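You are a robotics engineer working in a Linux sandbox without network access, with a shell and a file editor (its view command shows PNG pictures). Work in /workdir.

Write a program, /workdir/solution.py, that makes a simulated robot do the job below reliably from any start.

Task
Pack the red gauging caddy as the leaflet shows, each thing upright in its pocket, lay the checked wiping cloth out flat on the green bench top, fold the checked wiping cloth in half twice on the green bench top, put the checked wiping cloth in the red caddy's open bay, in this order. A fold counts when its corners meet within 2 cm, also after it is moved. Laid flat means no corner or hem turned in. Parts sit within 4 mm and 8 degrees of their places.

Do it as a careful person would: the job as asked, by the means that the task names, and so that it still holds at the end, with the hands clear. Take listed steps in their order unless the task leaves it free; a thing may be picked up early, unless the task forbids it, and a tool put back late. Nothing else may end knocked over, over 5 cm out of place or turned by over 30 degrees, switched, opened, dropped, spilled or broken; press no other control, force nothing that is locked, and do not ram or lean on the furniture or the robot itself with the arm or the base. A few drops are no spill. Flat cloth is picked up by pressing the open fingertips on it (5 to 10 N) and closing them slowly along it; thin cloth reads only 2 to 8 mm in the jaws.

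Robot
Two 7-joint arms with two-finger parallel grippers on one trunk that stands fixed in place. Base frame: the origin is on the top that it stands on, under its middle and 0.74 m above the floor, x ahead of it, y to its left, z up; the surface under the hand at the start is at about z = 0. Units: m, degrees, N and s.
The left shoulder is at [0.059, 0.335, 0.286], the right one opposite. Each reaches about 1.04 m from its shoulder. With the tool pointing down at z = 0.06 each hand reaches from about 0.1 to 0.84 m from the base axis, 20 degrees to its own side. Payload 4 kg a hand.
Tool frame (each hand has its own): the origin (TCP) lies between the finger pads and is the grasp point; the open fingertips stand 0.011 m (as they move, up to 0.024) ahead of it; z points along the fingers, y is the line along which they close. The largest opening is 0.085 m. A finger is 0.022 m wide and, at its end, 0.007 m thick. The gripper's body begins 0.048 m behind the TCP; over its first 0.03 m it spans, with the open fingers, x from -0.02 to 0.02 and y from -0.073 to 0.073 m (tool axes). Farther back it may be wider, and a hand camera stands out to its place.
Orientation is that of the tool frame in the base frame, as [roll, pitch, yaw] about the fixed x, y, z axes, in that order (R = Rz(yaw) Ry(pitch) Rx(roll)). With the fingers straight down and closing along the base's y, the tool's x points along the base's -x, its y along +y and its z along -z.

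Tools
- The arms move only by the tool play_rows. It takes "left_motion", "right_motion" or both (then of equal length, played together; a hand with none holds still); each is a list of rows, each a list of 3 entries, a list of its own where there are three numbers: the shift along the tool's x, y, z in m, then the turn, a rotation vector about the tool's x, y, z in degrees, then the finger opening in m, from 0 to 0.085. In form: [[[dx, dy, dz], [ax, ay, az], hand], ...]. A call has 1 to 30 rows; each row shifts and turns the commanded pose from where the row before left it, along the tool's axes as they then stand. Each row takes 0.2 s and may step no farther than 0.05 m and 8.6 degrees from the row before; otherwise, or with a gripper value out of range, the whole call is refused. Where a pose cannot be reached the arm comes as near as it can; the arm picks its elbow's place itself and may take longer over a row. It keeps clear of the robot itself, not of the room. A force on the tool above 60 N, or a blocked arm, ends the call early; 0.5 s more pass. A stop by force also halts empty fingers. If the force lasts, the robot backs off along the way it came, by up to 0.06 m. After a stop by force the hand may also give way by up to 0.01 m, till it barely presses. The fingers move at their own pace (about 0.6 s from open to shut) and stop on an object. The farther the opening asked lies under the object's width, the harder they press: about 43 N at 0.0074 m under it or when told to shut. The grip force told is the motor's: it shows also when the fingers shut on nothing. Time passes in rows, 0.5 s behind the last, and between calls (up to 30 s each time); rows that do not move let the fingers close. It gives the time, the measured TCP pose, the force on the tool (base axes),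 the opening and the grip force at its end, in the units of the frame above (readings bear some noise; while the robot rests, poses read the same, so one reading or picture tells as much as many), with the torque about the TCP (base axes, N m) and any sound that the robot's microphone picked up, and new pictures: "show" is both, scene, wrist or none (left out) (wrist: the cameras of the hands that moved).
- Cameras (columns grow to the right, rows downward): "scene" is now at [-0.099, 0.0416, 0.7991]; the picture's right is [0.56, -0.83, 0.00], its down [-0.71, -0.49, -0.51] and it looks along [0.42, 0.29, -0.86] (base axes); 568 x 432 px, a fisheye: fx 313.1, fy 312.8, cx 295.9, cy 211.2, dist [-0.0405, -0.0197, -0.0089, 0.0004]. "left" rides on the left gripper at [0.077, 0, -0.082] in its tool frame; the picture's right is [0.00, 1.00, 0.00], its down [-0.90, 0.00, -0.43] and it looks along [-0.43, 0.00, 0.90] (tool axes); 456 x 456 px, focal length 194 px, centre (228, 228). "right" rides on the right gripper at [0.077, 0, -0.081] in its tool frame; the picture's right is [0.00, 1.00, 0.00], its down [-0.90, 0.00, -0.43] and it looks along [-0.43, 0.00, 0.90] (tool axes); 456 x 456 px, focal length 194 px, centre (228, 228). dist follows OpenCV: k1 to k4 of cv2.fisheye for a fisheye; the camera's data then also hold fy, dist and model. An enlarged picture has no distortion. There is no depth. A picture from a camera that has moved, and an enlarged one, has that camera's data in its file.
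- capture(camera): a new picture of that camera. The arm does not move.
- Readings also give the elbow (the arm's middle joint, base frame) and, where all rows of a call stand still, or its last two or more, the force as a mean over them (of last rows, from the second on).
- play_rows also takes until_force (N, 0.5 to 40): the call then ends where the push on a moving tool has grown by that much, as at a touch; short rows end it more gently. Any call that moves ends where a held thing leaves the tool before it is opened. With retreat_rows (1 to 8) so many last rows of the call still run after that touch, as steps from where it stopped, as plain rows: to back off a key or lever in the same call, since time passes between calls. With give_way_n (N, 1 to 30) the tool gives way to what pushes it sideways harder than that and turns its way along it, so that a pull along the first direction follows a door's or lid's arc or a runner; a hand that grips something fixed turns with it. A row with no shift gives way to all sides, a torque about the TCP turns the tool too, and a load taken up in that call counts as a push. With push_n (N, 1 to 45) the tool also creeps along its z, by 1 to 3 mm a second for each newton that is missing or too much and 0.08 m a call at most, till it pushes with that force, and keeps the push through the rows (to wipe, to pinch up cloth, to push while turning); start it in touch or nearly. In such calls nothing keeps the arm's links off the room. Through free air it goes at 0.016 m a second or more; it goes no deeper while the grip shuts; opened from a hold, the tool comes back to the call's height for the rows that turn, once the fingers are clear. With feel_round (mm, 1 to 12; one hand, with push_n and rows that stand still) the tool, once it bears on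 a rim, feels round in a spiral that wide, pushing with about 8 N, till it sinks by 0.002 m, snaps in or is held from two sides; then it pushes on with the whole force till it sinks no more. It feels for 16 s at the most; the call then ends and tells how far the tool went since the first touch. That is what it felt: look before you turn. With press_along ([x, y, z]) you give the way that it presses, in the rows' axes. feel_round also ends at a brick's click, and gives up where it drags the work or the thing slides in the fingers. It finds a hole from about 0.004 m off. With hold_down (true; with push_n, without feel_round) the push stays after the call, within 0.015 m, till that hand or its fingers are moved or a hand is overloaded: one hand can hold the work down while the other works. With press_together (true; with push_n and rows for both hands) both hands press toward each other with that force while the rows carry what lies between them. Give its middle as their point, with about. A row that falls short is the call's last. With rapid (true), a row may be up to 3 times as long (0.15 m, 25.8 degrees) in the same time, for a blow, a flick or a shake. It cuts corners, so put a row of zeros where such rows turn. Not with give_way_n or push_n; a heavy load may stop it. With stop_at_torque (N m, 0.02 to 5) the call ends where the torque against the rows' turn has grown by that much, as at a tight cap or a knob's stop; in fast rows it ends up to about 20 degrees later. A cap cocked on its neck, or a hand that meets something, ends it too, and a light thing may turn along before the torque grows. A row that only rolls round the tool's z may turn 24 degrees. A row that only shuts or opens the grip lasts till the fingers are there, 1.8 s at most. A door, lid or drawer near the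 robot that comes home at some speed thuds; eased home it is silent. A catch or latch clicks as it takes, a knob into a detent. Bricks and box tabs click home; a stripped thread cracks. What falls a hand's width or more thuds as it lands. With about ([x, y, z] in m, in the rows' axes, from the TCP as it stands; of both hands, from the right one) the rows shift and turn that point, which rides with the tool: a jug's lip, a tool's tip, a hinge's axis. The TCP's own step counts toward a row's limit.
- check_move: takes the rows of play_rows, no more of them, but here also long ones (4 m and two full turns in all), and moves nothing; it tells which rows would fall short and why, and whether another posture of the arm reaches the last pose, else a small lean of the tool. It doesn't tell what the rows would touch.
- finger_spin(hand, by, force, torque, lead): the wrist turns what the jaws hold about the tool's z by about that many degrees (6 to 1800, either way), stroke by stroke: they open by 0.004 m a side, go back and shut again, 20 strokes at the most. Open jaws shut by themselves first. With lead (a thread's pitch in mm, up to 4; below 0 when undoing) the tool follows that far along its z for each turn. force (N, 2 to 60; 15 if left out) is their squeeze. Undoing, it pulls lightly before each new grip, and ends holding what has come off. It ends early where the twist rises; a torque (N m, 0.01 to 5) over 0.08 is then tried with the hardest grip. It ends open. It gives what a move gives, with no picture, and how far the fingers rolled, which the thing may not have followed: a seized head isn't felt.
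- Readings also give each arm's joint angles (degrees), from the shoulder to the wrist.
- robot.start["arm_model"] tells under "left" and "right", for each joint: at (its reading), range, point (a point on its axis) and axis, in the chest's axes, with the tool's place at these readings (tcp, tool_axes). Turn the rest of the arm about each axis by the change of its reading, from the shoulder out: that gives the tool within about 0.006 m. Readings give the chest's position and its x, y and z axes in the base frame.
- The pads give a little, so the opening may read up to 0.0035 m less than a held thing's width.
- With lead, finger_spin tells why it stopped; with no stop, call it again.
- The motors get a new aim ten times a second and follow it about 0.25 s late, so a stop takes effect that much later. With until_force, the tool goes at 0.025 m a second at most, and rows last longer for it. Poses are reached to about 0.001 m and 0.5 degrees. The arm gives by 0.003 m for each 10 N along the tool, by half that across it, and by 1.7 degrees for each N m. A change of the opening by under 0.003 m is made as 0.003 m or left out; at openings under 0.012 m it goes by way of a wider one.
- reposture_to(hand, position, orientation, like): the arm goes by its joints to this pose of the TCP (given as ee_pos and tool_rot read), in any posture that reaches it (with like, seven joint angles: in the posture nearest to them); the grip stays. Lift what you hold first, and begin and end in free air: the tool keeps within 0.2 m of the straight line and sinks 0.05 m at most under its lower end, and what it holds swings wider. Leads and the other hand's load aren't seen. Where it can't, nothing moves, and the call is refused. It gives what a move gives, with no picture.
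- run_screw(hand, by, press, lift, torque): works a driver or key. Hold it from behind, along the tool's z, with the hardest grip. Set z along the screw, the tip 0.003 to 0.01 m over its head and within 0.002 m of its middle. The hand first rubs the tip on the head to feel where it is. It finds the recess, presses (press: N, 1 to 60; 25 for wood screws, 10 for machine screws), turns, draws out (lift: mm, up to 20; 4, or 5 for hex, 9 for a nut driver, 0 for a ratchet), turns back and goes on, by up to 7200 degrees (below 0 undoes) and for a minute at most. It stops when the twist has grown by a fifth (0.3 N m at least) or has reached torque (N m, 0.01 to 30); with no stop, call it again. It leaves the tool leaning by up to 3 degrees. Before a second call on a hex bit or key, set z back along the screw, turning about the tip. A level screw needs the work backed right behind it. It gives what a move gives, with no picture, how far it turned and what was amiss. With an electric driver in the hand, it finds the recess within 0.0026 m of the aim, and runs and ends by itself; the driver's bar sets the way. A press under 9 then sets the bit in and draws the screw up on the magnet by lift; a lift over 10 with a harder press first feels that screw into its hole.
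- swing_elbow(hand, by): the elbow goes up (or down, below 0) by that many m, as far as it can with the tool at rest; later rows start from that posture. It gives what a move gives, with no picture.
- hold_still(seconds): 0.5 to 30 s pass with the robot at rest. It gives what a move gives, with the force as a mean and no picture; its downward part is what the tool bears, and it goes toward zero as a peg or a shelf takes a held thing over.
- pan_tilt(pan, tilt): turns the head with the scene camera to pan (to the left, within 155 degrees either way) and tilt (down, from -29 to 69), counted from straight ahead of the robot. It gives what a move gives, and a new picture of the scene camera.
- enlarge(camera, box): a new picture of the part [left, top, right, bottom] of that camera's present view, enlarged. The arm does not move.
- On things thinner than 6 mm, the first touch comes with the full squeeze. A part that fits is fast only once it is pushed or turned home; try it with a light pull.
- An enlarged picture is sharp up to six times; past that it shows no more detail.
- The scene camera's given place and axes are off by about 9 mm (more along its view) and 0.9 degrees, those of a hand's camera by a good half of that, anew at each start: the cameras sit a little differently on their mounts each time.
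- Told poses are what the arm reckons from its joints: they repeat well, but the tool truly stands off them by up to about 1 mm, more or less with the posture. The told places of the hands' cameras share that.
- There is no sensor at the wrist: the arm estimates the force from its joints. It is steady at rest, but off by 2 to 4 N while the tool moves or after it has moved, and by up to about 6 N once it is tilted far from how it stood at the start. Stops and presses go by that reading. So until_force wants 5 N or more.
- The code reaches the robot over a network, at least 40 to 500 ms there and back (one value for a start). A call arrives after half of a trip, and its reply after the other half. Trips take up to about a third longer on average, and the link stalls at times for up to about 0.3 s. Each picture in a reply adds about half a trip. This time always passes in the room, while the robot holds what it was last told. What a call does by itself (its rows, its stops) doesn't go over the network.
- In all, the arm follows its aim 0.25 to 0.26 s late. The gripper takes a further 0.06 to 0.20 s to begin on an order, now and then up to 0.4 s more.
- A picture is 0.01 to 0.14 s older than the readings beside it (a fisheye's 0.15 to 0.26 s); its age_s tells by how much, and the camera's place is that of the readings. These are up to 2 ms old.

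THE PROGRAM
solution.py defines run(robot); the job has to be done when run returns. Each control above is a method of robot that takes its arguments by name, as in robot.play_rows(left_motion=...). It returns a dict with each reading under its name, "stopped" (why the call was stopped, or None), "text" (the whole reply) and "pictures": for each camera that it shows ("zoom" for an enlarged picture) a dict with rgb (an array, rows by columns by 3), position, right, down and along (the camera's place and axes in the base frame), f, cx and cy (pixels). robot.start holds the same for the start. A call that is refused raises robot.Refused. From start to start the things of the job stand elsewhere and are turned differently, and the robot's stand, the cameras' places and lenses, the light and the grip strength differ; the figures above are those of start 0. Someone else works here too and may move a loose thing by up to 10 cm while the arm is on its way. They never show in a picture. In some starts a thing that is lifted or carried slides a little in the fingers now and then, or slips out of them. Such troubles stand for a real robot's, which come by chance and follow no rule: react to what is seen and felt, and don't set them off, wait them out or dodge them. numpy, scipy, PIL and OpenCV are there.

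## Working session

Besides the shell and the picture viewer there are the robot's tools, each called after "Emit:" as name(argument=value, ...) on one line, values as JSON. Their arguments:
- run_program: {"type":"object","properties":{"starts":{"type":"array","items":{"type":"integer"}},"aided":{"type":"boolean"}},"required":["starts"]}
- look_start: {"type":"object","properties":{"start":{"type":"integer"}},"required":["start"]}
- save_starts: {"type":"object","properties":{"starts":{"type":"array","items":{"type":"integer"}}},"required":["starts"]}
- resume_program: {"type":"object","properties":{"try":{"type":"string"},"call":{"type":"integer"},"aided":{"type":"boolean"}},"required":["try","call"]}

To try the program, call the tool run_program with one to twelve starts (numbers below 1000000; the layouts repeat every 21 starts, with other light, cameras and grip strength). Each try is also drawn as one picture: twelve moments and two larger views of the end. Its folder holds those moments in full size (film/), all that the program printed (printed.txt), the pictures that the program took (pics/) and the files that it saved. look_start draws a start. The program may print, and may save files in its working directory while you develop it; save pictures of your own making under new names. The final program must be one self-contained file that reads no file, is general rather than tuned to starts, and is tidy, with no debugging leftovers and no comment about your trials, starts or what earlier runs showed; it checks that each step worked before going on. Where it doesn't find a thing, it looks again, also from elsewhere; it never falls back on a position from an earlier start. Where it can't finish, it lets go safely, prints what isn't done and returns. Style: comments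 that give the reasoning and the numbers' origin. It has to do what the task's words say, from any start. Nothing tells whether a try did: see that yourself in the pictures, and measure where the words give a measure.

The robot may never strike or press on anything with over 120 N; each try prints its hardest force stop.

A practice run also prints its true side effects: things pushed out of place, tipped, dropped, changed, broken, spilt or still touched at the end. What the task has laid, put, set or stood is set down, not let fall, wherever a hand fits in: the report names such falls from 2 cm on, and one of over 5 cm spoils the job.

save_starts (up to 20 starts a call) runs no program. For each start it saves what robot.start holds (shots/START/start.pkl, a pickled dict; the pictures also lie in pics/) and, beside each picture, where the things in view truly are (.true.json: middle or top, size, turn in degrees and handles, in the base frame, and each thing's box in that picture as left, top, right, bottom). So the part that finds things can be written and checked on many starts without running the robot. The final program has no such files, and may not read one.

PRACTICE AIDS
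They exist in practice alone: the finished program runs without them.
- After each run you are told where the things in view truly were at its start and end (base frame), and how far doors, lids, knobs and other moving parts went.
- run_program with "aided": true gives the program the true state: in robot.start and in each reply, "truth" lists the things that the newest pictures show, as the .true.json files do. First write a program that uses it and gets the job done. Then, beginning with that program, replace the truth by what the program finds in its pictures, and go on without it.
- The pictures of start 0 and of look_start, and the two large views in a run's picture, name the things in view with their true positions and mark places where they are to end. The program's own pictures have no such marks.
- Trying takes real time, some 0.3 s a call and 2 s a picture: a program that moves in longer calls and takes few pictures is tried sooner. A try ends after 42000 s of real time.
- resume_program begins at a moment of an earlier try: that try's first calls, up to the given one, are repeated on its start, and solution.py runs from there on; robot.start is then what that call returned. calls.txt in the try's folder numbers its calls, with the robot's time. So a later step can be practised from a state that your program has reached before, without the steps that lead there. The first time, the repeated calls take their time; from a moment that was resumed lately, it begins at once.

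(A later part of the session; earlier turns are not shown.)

```bash
cd /workdir; cat src/p6.py; cat pl.sh pf.py mm.py
```

```text
# ---------------------------------------------------------------- folding and stowing

# The first fold: the pinches' way as pairs of how far they are across the bench
# and how high. The cloth hangs free from 0.155 on.
HANGING = ((-0.01, 0.04), (-0.06, 0.11), (-0.11, 0.155), (-0.135, 0.155))
LAYING = ((-0.13, 0.14), (-0.09, 0.12), (-0.04, 0.08), (0.01, 0.035), (0.03, 0.008))
MID_SHIFT = {"left": -0.002, "right": -0.002}
# Lifting a gripped edge off the bench: its way inward, its height, and the tool's
# pitch. The tool stands up early, so that the edge's free ends drape backward.
PAGE_RISE = ((0.005, 0.016, 45), (0.02, 0.03, 85), (0.045, 0.045, 115), (0.08, 0.072, 122), (0.108, 0.1, 120))
HANG_RISE = ((0.002, 0.018, 45), (0.01, 0.038, 80), (0.028, 0.06, 90), (0.055, 0.087, 90), (0.09, 0.112, 90),
             (0.115, 0.16, 90), (0.1, 0.22, 90))
# Into the bay: how far the fingertips are toward its outer wall from its middle, and how high.
STOWING = ((0.174, 0.22), (0.164, 0.185), (0.104, 0.165), (0.044, 0.125), (-0.008, 0.07), (-0.052, 0.016))
PAGE_GRIP, PAGE_TWIST, STOW_GRIP = 0.05, 15, 0.025


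class Folder(Spreader):
    """Folds the flat cloth twice and lays it in the bay."""

    def place_sheet(self, view):
        """Slide the flat cloth until the right hand reaches the middle of its near hem.
        The fingers lead by 0.07: a flat cloth that is turned on the spot rucks up."""
        bench, goal = self.room.bench, self.spot_at(0.073, 0.211)
        for _ in range(5):
            sheet = view.sheet()
            if not view.fills(sheet, SHEET):
                raise GiveUp("the cloth does not lie flat")
            turn = np.clip(sheet.yaw - bench.yaw, 3, 20) + bench.yaw - sheet.yaw
            shift = goal + towards(sheet.yaw + turn) * SIDE / 2 - sheet.at
            if abs(shift @ bench.u) < 0.008 and abs(shift @ bench.v) < 0.014 and abs(turn) < 5:
                return view, sheet
            lead = unit(shift) * 0.07
            self.slide(sheet.at + lead, left_of(lead), [(sheet.at + shift + yawed(turn) @ lead, 1.6 * turn)])
            view = self.see_cloth(sheet.at + shift)
        raise GiveUp("the cloth could not be slid within reach of both hands")

    def pinch_hem(self, hand, sheet, sides, rot):
        """Pinch up the middle of the far hem (left hand) or the near one (right).
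        The hand's own camera finds that middle by the checks, to about 0.001."""
        rig, end = self.rig, 1 if hand == "left" else -1
        middle = Place(sheet.world([end * SIDE / 2, 0, 0.002]), sheet.yaw)
        self.travel(hand, fingers_at(middle.at, rot) - rot[:, 2] * 0.12, rot, OPEN)
        checks = patch((-0.004 * end, -0.055 * end), (-CHECK, CHECK), 0, 20)
        view = TopView(rig.look_closely(hand, rig.look(hand), middle.world(checks * 1.3)), middle.at, 0.1, 0.0005)
        better, agreement = match_checks(view, middle, checks, sides)
        middle = better if agreement > 0.5 else middle
        point = flat(middle.world([-0.0125 if hand == "left" else 0.0205, MID_SHIFT[hand], 0]))
        return point, self.pinch(hand, point, rot, 0.038)

    def hem_attitudes(self, yaw, lean):
        """Both hands lean toward the robot, to reach; their cameras are on the far side."""
        return [attitude(yaw + 180, -towards(yaw) * angle) for angle in (18, lean)]

    def fold_once(self, view):
        """Pinch the middles of two opposite hems, lift until the halves hang side by
        side, and lay them down sideways. They then match by their own weight."""
        rig, bench = self.rig, self.room.bench
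        for _ in range(4):
            view, sheet = self.place_sheet(view)
            near = sheet.world([0.02 - SIDE / 2, 0, 0])
            lean = next((angle for angle in range(38, 48) for rot in self.hem_attitudes(sheet.yaw, angle)[1:]
                         if in_reach("right", fingers_at(near, rot), rot)), 48)
            left_rot, right_rot = self.hem_attitudes(sheet.yaw, lean)
            sides = view.blue_sides(sheet)
            far, width = self.pinch_hem("left", sheet, sides, left_rot)
            pinches = {"left": far}
            if 0.0021 < width < 0.0055:
                self.raise_right_elbow(fingers_at(near, right_rot) - right_rot[:, 2] * 0.28, right_rot)
                near, width = self.pinch_hem("right", sheet, sides, right_rot)
                pinches["right"] = near
                if 0.0017 < width < 0.0045:
                    break
            for hand in pinches:
                self.unpinch(hand)
            self.park("right")
            for hand, point in pinches.items():
                inward, across = unit(sheet.at - point), towards(sheet.yaw + 90)
                self.smooth(point + inward * 0.01 - across * 0.035, across)
            view = self.see_cloth(sheet.at)
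        else:
            raise GiveUp("the cloth could not be pinched for its first fold")
        span, yaw = length(far - near) - 0.002, bearing(far - near)
        spot, spot_yaw = self.spot_at(0.084, 0.214), bench.yaw + 10

        def go(stations, step, opening=0.0):
            ways = {hand: [] for hand in HANDS}
            for (across, height), share in stations:
                point = near + (spot - near) * share + towards(spot_yaw + 90) * across + UP * height
                heading = yaw + (spot_yaw - yaw) * share
                rots = self.hem_attitudes(heading, lean + (44 - lean) * share)
                for hand, rot, out in zip(HANDS, rots, (span, 0)):
                    ways[hand].append((fingers_at(point + towards(heading) * out, rot), rot, opening))
            rig.play(rig.rows(ways, step, 8))

        go(zip(HANGING, (0, 0.5, 1, 1)), 0.02)
        go([(station, 1) for station in LAYING], 0.012)
        go([(LAYING[-1], 1)] * 4 + [((LAYING[-1][0], 0.06), 1)], 0.02, 0.04)
        self.park("right")
        return self.see_cloth(Place(spot, spot_yaw).world([0.14, LAYING[-1][0] - 0.08, 0])), spot_yaw

    def raise_right_elbow(self, point, rot):
        """Leaning that far, the right arm reaches on only with its elbow up and inward."""
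        self.travel("right", point, rot, OPEN)
        try:
            self.rig.last = self.rig.robot.reposture_to(
                hand="right", position=point.tolist(), like=[65, 40, 25, 85, -30, 35, 13],
                orientation=Rotation.from_matrix(rot).as_euler("xyz", degrees=True).tolist())
        except self.rig.robot.Refused:
            pass

    def slide_to_edge(self, view, size, yaw, goal, along):
        """Slide and turn the folded cloth, which lies at about that yaw, to a place
        at the bench's edge. It turns while it is still 0.05 inside."""
        bench = self.room.bench
        for attempt in range(5):
            place = view.rectangle(size, yaw + np.arange(-15, 16, 3))
            if not view.fills(place, size):
                raise GiveUp("the cloth's fold is not neat")
            turn, shift = wrap(goal.yaw - place.yaw), goal.at - place.at
            if abs(turn) < 5 and abs(shift @ bench.v) < 0.004 and abs(shift @ bench.u) < 0.02:
                return place
            turn += np.clip(turn / 2, -3, 3)
            legs = [(goal.at - bench.v * 0.05 + bench.u * 0.025 * (size == STRIP), turn)] * (abs(turn) > 20)
            self.slide(place.at, towards(place.yaw + along), legs + [(goal.at, turn)])
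            view, yaw = self.see_cloth(goal.at), goal.yaw
        raise GiveUp("the cloth could not be slid to the bench's edge")

    def grip_overhang(self, point, inward, pitch, opening):
        """Take all layers by their faces where they jut over the bench's edge, with the
        tool nearly level. Gives the tool's heading, or None if it holds nothing."""
        rig, heading = self.rig, heading_across(point, inward)
        rot = attitude(heading, inward * (pitch - 90))
        grip = fingers_at(point, rot)
        outside = grip - inward * 0.035
        self.travel("left", outside + UP * 0.1, rot, opening)
        rig.move("left", [(outside + UP * height, rot, None) for height in (0.05, 0, -0.004)])
        rig.move("left", [(grip - UP * 0.004, rot, None)], step=0.02)
        rig.move("left", [(grip - UP * 0.002, rot, 0.04), (grip, rot, 0.02)] + [(grip, rot, 0.0)] * 4)
        if 0.001 < rig.width("left") < 0.015:
            return heading
        rig.move("left", [(grip, rot, opening)] * 3 + [(outside, rot, None), (outside + UP * 0.1, rot, None)], step=0.02)
        return None

    def fold_again(self, view, yaw):
        """Slide the strip's far end over the bench's edge, take it there, and turn it
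        like a page until its corners lie on those of the other end."""
        rig, bench = self.rig, self.room.bench
        # 0.034 of overhang stands out stiffly; from 0.04 on it droops.
        goal = Place(self.spot_at(0.179, SIDE / 2 - 0.034), bench.yaw + 90)
        for _ in range(3):
            strip = self.slide_to_edge(view, STRIP, yaw, goal, 0)
            inward, spine = -towards(strip.yaw), towards(strip.yaw + 90)
            lying = strip.world([0.002 - SIDE / 2, 0.004 - STRIP[1] / 2 + PAGE_GRIP, 0])
            start = lying + inward * (bench.edge + 0.005 - lying @ bench.v) / (inward @ bench.v)
            heading = self.grip_overhang(start + UP * 0.002, inward, 15, 0.06)
            if heading is not None:
                break
            view, yaw = self.see_cloth(goal.at), goal.yaw
        else:
            raise GiveUp("the cloth could not be gripped for its second fold")
        # The jaws hold what lies beyond their tips, and that much they stop short.
        end = lying - spine * 0.003 - inward * (SIDE - length(start - lying) + 0.002)
        radius = length(end - start) / 2
        arc = [(radius * (1 + np.sin(angle)), 0.92 * radius * np.cos(angle) + 0.004 + 0.014 * np.sin(angle), 120)
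               for angle in np.radians(np.arange(0, 91, 15))]
        way = []
        for gone, height, pitch in list(PAGE_RISE) + arc:
            # On the way the edge is twisted, so that its longer free part trails.
            twist = PAGE_TWIST * np.clip(min(gone / 0.03, (2 * radius - gone) / 0.08), 0, 1)
            rot = attitude(heading + twist, inward * (pitch - 90))
            way.append((fingers_at(start + unit(end - start) * gone + UP * height, rot), rot, None))
        rig.move("left", way, step=0.015)
        point, rot = rig.pose("left")
        back = point - rot[:, 2] * 0.045
        rig.move("left", [(point, rot, 0.038)] * 3 + [(back, rot, None), (back + UP * 0.04, rot, None)], step=0.015)
        return self.see_cloth(strip.world([-SIDE / 4, 0, 0])), strip.yaw

    def stow(self, view, yaw):
        """Take the packet by its four long hems, so that its layers cannot shift, let
        it hang, and draw it in over the bay's outer wall, which keeps it flat."""
        rig, bench, caddy = self.rig, self.room.bench, self.room.caddy
        goal = Place(self.spot_at(0.154, PACKET[0] / 2 - 0.032), bench.yaw + 180)
        for _ in range(3):
            packet = self.slide_to_edge(view, PACKET, yaw, goal, 0)
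            start = bench.at(packet.at @ bench.u + STOW_GRIP, bench.edge + 0.005)
            heading = self.grip_overhang(start + UP * 0.004, -bench.v, 12, 0.065)
            if heading is not None:
                break
            view, yaw = self.see_cloth(goal.at), goal.yaw
        else:
            raise GiveUp("the folded cloth could not be gripped")
        way = []
        for gone, height, pitch in HANG_RISE:
            rot = attitude(heading, bench.v * (90 - pitch))
            way.append((fingers_at(start - bench.v * gone + UP * height, rot), rot, None))
        rig.move("left", way, step=0.015)
        bay, outward = caddy.world(BAY_MIDDLE), towards(caddy.yaw + 90)
        tips = [bay + bench.u * STOW_GRIP + outward * out + UP * height for out, height in STOWING]
        rots = [attitude(heading, lean_to_reach("left", tip + UP * fingertip(0))) for tip in tips]
        way = [(fingers_at(tip, rot), rot, None) for tip, rot in zip(tips, rots)]
        rig.move("left", [(way[0][0] + bench.u * 0.11 - outward * 0.03, rots[0], None)] + way[:2], step=0.025)
        rig.move("left", way[2:], step=0.013)
        # As the jaws open the hand gives way, so that the inner finger stays put.
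        point, rot = rig.pose("left")
        free = point + UP * 0.003 + outward * 0.016
        rig.move("left", [(point + outward * 0.007, rot, 0.018)] + [(free, rot, 0.036)] * 3
                 + [(free + UP * 0.08, rot, None)], step=0.012)

    def is_stowed(self):
        """Whether cloth covers a packet's worth of the bay's red floor, and none of its rim."""
        rig, caddy = self.rig, self.room.caddy
        bay = caddy.world(BAY_MIDDLE)
        self.travel("left", *self.viewpoint("left", bay, 0.33), OPEN)
        view = TopView(rig.look_closely("left", rig.look("left"), bay + rings((0.15, 0))), bay, 0.2, 0.001, 0.015)
        cloth = view.seen & (view.warm < 0.12) & (view.green > -0.08) & (view.green < 0.065) & (view.light > -0.8)
        floor = caddy.world(BAY_MIDDLE + patch((-0.095, 0.095), (-0.095, 0.095), 0.015, 40))
        rim = caddy.world(BAY_MIDDLE + np.vstack([patch((-0.1, 0.1), (0.1, 0.1), CADDY_SIZE[2], 20)]
                                                 + [patch((x, x), (-0.08, 0.1), CADDY_SIZE[2], 20) for x in (-0.1, 0.1)]))
        return view.read(cloth, floor).mean() * 0.19 ** 2 / (SIDE / 2) ** 2, view.read(cloth, rim).mean()
#!/bin/bash
# pl.sh batch start [regex]  compact log
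grep -v "TRUE dip bottle" runs/$1_start$2/log.txt | grep -E "${3:-.}" | sed -E 's/stopped in row ([0-9]+) \((left|right) hand\): the force on the tool changed.*/F-stop r\1/; s/; the commanded pose.*//; s/stopped in row ([0-9]+) \((left|right) hand\)/r\1/; s/,0\.0>/>/g; s/ +/ /g' | cut -c1-${W:-150}
# pf.py batch start t0 t1 -> list pictures
import json,sys
for l in open('runs/%s_start%s/data.jsonl'%(sys.argv[1],sys.argv[2])):
    d=json.loads(l)
    if float(sys.argv[3])<=(d['t'] or 0)<=float(sys.argv[4]): print('runs/%s_start%s/%s'%(sys.argv[1],sys.argv[2],d['file']),end=' ')
import sys,cv2,numpy as np,glob
# usage: mm.py out cols size files...
out,cols,size=sys.argv[1],int(sys.argv[2]),int(sys.argv[3])
ims=[]
for f in sys.argv[4:]:
    im=cv2.imread(f); s=size/max(im.shape[:2])
    im=cv2.resize(im,None,fx=s,fy=s,interpolation=cv2.INTER_AREA if s<1 else cv2.INTER_CUBIC)
    c=np.zeros((size,size,3),np.uint8); c[:im.shape[0],:im.shape[1]]=im[:size,:size]
    cv2.putText(c,f.split('/')[-1][:-4],(4,14),0,0.45,(0,255,255),1)
    ims.append(c)
while len(ims)%cols: ims.append(ims[0]*0)
cv2.imwrite(out,np.vstack([np.hstack(ims[i:i+cols]) for i in range(0,len(ims),cols)]))
```

```bash
cd /workdir; cat src/p2.py
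```

```text
# ---------------------------------------------------------------- the rigid things

def rings(*profile):
    """Points on a turned body, from pairs of radius and height."""
    return np.array([towards(a) * r + UP * z for r, z in profile for a in range(0, 360, 15)])


def block(size, rounding=0.0):
    """Points on a box that stands on the origin, with rounded edges."""
    signs = np.array(list(itertools.product((-1, 1), repeat=3)))
    core = signs * (np.array(size) / 2 - rounding) + UP * size[2] / 2
    ball = [unit(v) for v in itertools.product((-1, 0, 1), repeat=3) if any(v)]
    return np.unique((core[:, None] + rounding * np.array(ball)).reshape(-1, 3), axis=0)


@dataclass(frozen=True, eq=False)
class Kind:
    """One sort of thing; the sizes are measured from close pictures."""
    name: str
    tiers: tuple       # radius and top of the cylinders that enclose it, from the foot up
    painted: np.ndarray  # points on the part that has the tell-tale colour
    colour: tuple      # its hue, the span allowed round it, and its least strength
    banded: bool       # whether a label or band may cut that colour in two
    grips: tuple       # heights for the fingertips and the widths there, best first
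    round: bool = True

    @property
    def height(self):
        return self.tiers[-1][1]


BOTTLE = Kind("dip bottle", ((0.023, 0.076), (0.014, 0.095)),
              rings((0.01375, 0.079), (0.01375, 0.094), (0.013, 0.095)), (184, 30, 0.28), False,
              ((0.042, 0.045), (0.052, 0.045), (0.080, 0.0275)))
TAPE = Kind("dip tape", ((0.031, 0.064),), block((0.024, 0.060, 0.064), 0.004), (35, 20, 0.36), False,
            ((0.036, 0.024), (0.036, 0.060)), round=False)
GREEN_TUB = Kind("water paste tub", ((0.0195, 0.052),),
                 rings((0.018, 0), (0.019, 0.001), (0.0195, 0.051), (0.0185, 0.052)), (104, 22, 0.33), True,
                 ((0.034, 0.039),))
PINK_TUB = Kind("fuel paste tub", ((0.0165, 0.058),),
                rings((0.015, 0), (0.016, 0.001), (0.0165, 0.057), (0.0155, 0.058)), (-70, 22, 0.24), True,
                ((0.036, 0.033),))
WEIGHT = Kind("dip weight", ((0.011, 0.088),),
              rings((0.010, 0), (0.011, 0.001), (0.011, 0.072), (0.0045, 0.088)), (42, 26, 0.25), True,
              ((0.048, 0.022), (0.060, 0.022)))
TORCH = Kind("safety torch", ((0.0135, 0.07), (0.016, 0.096)),
             rings((0.0125, 0), (0.0133, 0.001), (0.016, 0.076), (0.016, 0.096)), (2, 19, 0.27), True,
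             ((0.070, 0.032),))
THERMOMETER = Kind("cased thermometer", ((0.007, 0.12), (0.009, 0.136)),
                   rings((0.009, 0.121), (0.009, 0.134), (0.0075, 0.136)), None, False,
                   ((0.108, 0.018),))
# The thermometer starts in a black holder that is screwed to the bench.
HOLDER_RADIUS, HOLDER_HEIGHT, HOLDER_FLOOR = 0.0225, 0.05, 0.004

# The caddy's own x runs across it and its y from the pockets to the open bay.
CADDY_SIZE = (0.202, 0.344, 0.038)
BAY_FLOOR, POCKET_FLOOR, BLOCK_TOP = 0.004, 0.008, 0.035
BLOCK_MIDDLE = np.array([0.0, -0.097, BLOCK_TOP])
BAY_MIDDLE = np.array([0.0, 0.071, 0.0])
# The leaflet's steps in their order: what goes where, and the pocket's width.
POCKETS = [(BOTTLE, (0.068, -0.134), 0.0467), (BOTTLE, (0.006, -0.134), 0.0467),
           (TAPE, (-0.072, -0.130), 0.0248), (GREEN_TUB, (0.070, -0.060), 0.0386),
           (PINK_TUB, (0.018, -0.060), 0.0326), (WEIGHT, (-0.028, -0.054), 0.0224),
           (TORCH, (-0.070, -0.058), 0.0274), (THERMOMETER, (-0.031, -0.098), 0.0144)]
SLOT_LENGTH = 0.0607
# The leaflet is an A3 sheet on an easel; it faces its own +y and leans back.
LEAFLET_HALF, LEAFLET_SIDE = 0.21, ((0.0965, 0.0), (-0.0375, 0.265), (-0.0965, 0.0))
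LEAFLET = np.array([[x, y, z] for x in (-LEAFLET_HALF, LEAFLET_HALF) for y, z in LEAFLET_SIDE])


@dataclass
class Bench:
    """The bench top: u runs along it away from the robot, v across it to the
    left, where its edge is free. Both count from the base frame's origin."""
    yaw: float
    near: float
    far: float
    wall: float
    edge: float

    @property
    def u(self):
        return towards(self.yaw)

    @property
    def v(self):
        return towards(self.yaw + 90)

    def at(self, u, v, z=0.0):
        return self.u * u + self.v * v + UP * z

    def corners(self, inset=0.0):
        return np.array([self.at(u, v) for u in (self.near + inset, self.far - inset)
                         for v in (self.wall + inset, self.edge - inset)])


def find_bench(picture):
    """The rectangle round the green that lies about the robot."""
    view = TopView(picture, np.array([0.35, 0.3, 0.0]), 1.0, 0.004)
    parts = view.blobs(view.opened(view.bench(), 0.03), 0.01)
    if not parts:
        return None
    # Arms and things cut the top into pieces; green farther off is something else.
    whole = parts[0]
    for part in parts[1:]:
        if np.linalg.norm(part[:, None] - whole[None], axis=2).min() * view.cell < 0.3:
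            whole = np.vstack([whole, part])
    box = view.points(cv2.boxPoints(cv2.minAreaRect(whole)))
    side = max(box[1] - box[0], box[2] - box[1], key=length)
    side = unit(side) * np.sign(side @ box.mean(0))
    along, across = box @ side, box @ left_of(side)
    return Bench(bearing(side), along.min(), along.max(), across.min(), across.max())


def patch(xs, ys, z, count=8):
    """A grid of points on a level rectangle."""
    return np.array([[x, y, z] for x in np.linspace(*xs, count) for y in np.linspace(*ys, count)])


def find_caddy(view):
    """The caddy from its red bay and the dark block of pockets beside it."""
    red = view.coloured(-32, 20, 0.35)
    dark = view.seen & ~red & ~view.bench() & (view.light < -0.35)
    marks = [(red, patch((-0.09, 0.09), (-0.015, 0.16), 0.02)),
             (dark, patch((-0.092, 0.092), (-0.163, -0.031), BLOCK_TOP))]
    starts = [Place(view.points(bay.mean(0)) - yawed(yaw) @ BAY_MIDDLE, yaw)
              for bay in view.blobs(view.opened(red, 0.03), 0.006)[:3] for yaw in range(0, 360, 30)]
    place, score = fit_marks(view, marks, starts)
    return place if score > 0.6 else None


def find_leaflet(view, bench):
    """The leaflet from the edges of its paper against the bench top. Behind it
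    is a wall of the same shade, so the rest of its outline tells nothing."""
    paper = (view.seen & view.silhouette(bench.corners(0.02)) & (view.green < 0.06)
             & (view.light > -0.25) & (np.hypot(view.green, view.warm) < 0.16))
    paper = view.opened(view.closed(view.opened(paper, 0.008), 0.02), 0.04)
    rim = view.grown(paper, 0.012) & view.grown(view.bench() & ~paper, 0.012)
    near, far = LEAFLET[:3], LEAFLET[3:]
    edges = [np.linspace(near[0], far[0], 36)]
    for foot, top, back in (near, far):
        edges += [np.linspace(foot, (foot + top) / 2, 12), np.linspace(foot, back, 12)]
    # Any corner of the paper may be a corner of the sheet's foot.
    starts = [Place(corner - yawed(bench.yaw + turn) @ foot, bench.yaw + turn)
              for blob in view.blobs(paper, 0.02)
              for corner in view.points(cv2.approxPolyDP(blob, 0.012 / view.cell, True)[:, 0])
              for foot in (near[0], far[0]) for turn in range(-40, 41, 8)]
    place, score = fit_marks(view, [(rim, np.vstack(edges))], starts)
    return place if score > 0.3 else None


def sightings(view, kind, foot=0.0, hidden_below=0.0):
    """All places where something of this kind seems to stand upright with its
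    foot at that height, each with its overlap, best first."""
    white = (view.light > 0.08) & (np.hypot(view.green, view.warm) < 0.09) | (view.rgb.min(-1) > 248)
    white = view.opened(view.seen & white, 0.012)
    if kind.colour is None:
        mask = white
    else:
        # The caddy's red blurs into other hues at its edges.
        mask = view.coloured(*kind.colour) & ~view.grown(view.opened(view.coloured(-32, 12, 0.4), 0.002), 0.004)
        mask = view.closed(mask, 0.004) if kind.banded else view.opened(mask, 0.002)

    def joined(pairs, gap):
        return [hull(np.vstack([one, other])) for one, other in pairs
                if np.linalg.norm(one[:, None] - other[None], axis=2).min() * view.cell < gap]

    blobs = [hull(blob) for blob in view.blobs(mask, 0.00006)[:12]]
    if kind.banded:
        blobs += joined(itertools.combinations(blobs[:6], 2), 0.07)
    if kind is TORCH:
        # Its lens may glare so that the thin rim round it is lost.
        blobs += joined(itertools.product(blobs, view.blobs(white, 0.0003)[:20]), 0.008)
    points = kind.painted.copy()
    points[:, 2] = np.maximum(points[:, 2], hidden_below - foot)
    middle = foot + (points[:, 2].min() + points[:, 2].max()) / 2
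    found = []
    for blob in blobs:
        ray = view.points((blob.min(0) + blob.max(0)) / 2) - view.eye
        at = flat(view.eye + ray * (middle - view.eye[2]) / ray[2]) + UP * foot
        fits = [fit_outline(view, blob, points, Place(at, yaw), not kind.round, 0.0007)
                for yaw in ((0,) if kind.round else (0, 45, 90, 135))]
        found.append(max(fits, key=lambda fit: fit[1]))
    return sorted(found, key=lambda fit: -fit[1])


# ---------------------------------------------------------------- the pockets as a gauge

def caddy_edges(filled, with_rim):
    """Points on the edges of the pockets from `filled` on, and on the block's
    border; their normals toward the lighter or redder side; which are border."""
    rows = []

    def rectangle(middle, size, border, sides):
        for side in sides:
            normal = towards(side)
            reach, half = abs(normal[:2]) @ size / 2, abs(normal[1::-1]) @ size / 2 - 0.004
            for shift in np.arange(-half, half, 0.004):
                rows.append((flat(middle) + normal * reach + left_of(normal) * shift, normal, border))

    for kind, middle, width in POCKETS[filled:]:
        if kind.round:
            for angle in np.linspace(0, 360, int(width * 1200), endpoint=False):
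                rows.append((flat(middle) + towards(angle) * width / 2, towards(angle), False))
        else:
            rectangle(middle, (width, SLOT_LENGTH), False, (0, 90, 180, 270))
    if with_rim:
        rectangle(BLOCK_MIDDLE, (0.194, 0.142), True, (0, 90, 180, 270))
    points, normals, border = map(np.array, zip(*rows))
    return points + UP * BLOCK_TOP, normals, border


def edge_layers(rgb):
    """What rises across a pocket's edge (lightness) and the border (redness)."""
    logs = np.log(rgb + 5)
    return logs.mean(-1), (logs[..., 0] - logs[..., 1]) / 2


def search_edges(picture, caddy, edges, span):
    """The place within `span` and 6 degrees where most edges rise as they should,
    and the share that do."""
    points, normals, border = edges
    view = TopView(picture, caddy.world(BLOCK_MIDDLE), 0.14 + span, 0.001, BLOCK_TOP)
    slopes = []
    for layer in edge_layers(view.rgb):
        slope = np.array([ndimage.gaussian_filter(layer, 1.5, order) for order in ((0, 1), (1, 0))])
        slopes.append(slope / np.hypot(np.hypot(*slope), 0.03) * view.seen)
    reach, best = int(span / view.cell), (caddy, -np.inf)
    for turn in np.arange(-6, 6.1, 1.5):
        place = caddy.moved([0, 0, turn])
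        corners = np.round(view.cells(place.world(points))).astype(int) - reach
        total = sum(np.tensordot(normal[:2], slopes[int(b)][:, y:y + 2 * reach + 1, x:x + 2 * reach + 1], 1)
                    for (x, y), normal, b in zip(corners, normals @ yawed(place.yaw).T, border))
        y, x = np.unravel_index(total.argmax(), total.shape)
        if total.max() > best[1]:
            best = (place.moved(np.array([x - reach, y - reach]) * view.cell), total.max())
    return best[0], best[1] / len(points)


def snap_edges(picture, caddy, edges, reach):
    """The pixels where the edges truly lie, and which of them were found."""
    points, normals, border = edges
    steps = np.arange(-reach - 0.001, reach + 0.001, 0.0002)
    pixels = picture.pixel(caddy.world(points[:, None] + normals[:, None] * steps[:, None]))
    light, red = (ndimage.map_coordinates(layer, [pixels[..., 1], pixels[..., 0]], order=1, cval=np.nan)
                  for layer in edge_layers(picture.rgb))
    rise = ndimage.gaussian_filter1d(np.where(border[:, None], red, light), 2, order=1)[:, 5:-5]
    peak = np.nan_to_num(rise).argmax(1)
    found = (np.nan_to_num(rise).max(1) > 0.01) & (peak > 0) & (peak < rise.shape[1] - 1)
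    # From the bay's side the block's flank shows, as dark as its top.
    found &= ~(border & (normals[:, 1] > 0.5) & (caddy.local(picture.eye)[1] > points[:, 1]))
    return pixels[np.arange(len(peak)), peak + 5][found], found


def edge_errors(picture, caddy, edges, snapped):
    """How far each found edge lies beside the model's, in units of its scatter."""
    pixels, found = snapped
    off = caddy.local(picture.on_level(pixels, BLOCK_TOP)) - edges[0][found]
    return (off * edges[1][found]).sum(1) / (0.0018 * (picture.eye[2] - BLOCK_TOP))


def softened(errors):
    """Errors whose squares grow only slowly for a wrong edge."""
    return np.sign(errors) * np.sqrt(np.log1p(errors ** 2))


def locate_caddy(picture, guess, filled, span):
    """The caddy's place in one picture, and the share of its edges that agree."""
    edges = caddy_edges(filled, True)
    caddy, _ = search_edges(picture, guess, edges, span)
    for reach in (0.003, 0.0015):
        snapped = snap_edges(picture, caddy, edges, reach)
        if snapped[1].sum() < 20:
            return guess, 0.0
        fit = least_squares(lambda x: softened(edge_errors(picture, caddy.moved(x), edges, snapped)),
                            np.zeros(3), x_scale=[1, 1, 500])
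        caddy = caddy.moved(fit.x)
    return caddy, (abs(fit.fun) < 1.3).sum() / len(edges[0])


def calibrate(pictures, guess, mount_scatter, caddy_known=False):
    """A camera's mount error, the caddy's place and the share of edges that agree,
    from pictures of the empty pockets. Seen with the hand turned different ways,
    the mount's error turns along while the caddy stays."""
    edges, rimmed = caddy_edges(0, False), caddy_edges(0, True)

    def search(picture, depth):
        picture.correct(np.concatenate([picture.carrier.T @ picture.data["along"] * depth, np.zeros(3)]))
        return search_edges(picture, guess, rimmed, 0.05)

    # An error along the view changes the scale, which a plain search cannot bridge.
    depth = max(np.arange(-0.018, 0.019, 0.006), key=lambda d: search(pictures[0], d)[1])
    places = [search(picture, depth)[0] for picture in pictures]
    # The unknowns count in units of their scatter. Each picture has a small error
    # of its own, since the tool stands up to 1 mm off its told pose.
    scatter = np.concatenate([[1e-5, 1e-5, 1e-3] if caddy_known else [0.05, 0.05, 10], mount_scatter]
                             + [[0.0006] * 3 + [0.0015] * 3] * len(pictures))

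    def errors(scaled, snaps, soften):
        unknown = scaled * scatter
        parts = [scaled]
        for picture, snapped, own in zip(pictures, snaps, unknown[9:].reshape(-1, 6)):
            picture.correct(unknown[3:9] + own)
            parts.append(soften(edge_errors(picture, guess.moved(unknown[:3]), edges, snapped)) / 2)
        return np.concatenate(parts)

    scaled = np.zeros(len(scatter))
    for reach, soften in ((0.003, np.asarray), (0.003, softened), (0.0015, softened)):
        snaps = [snap_edges(picture, place, edges, reach) for picture, place in zip(pictures, places)]
        scaled = least_squares(errors, scaled, args=(snaps, soften), max_nfev=15).x
        agreeing = (abs(errors(scaled, snaps, np.asarray)[len(scaled):]) < 1).sum()
        places = [guess.moved((scaled * scatter)[:3])] * len(pictures)
    return (scaled * scatter)[3:9], places[0], agreeing / len(edges[0]) / len(pictures)
```

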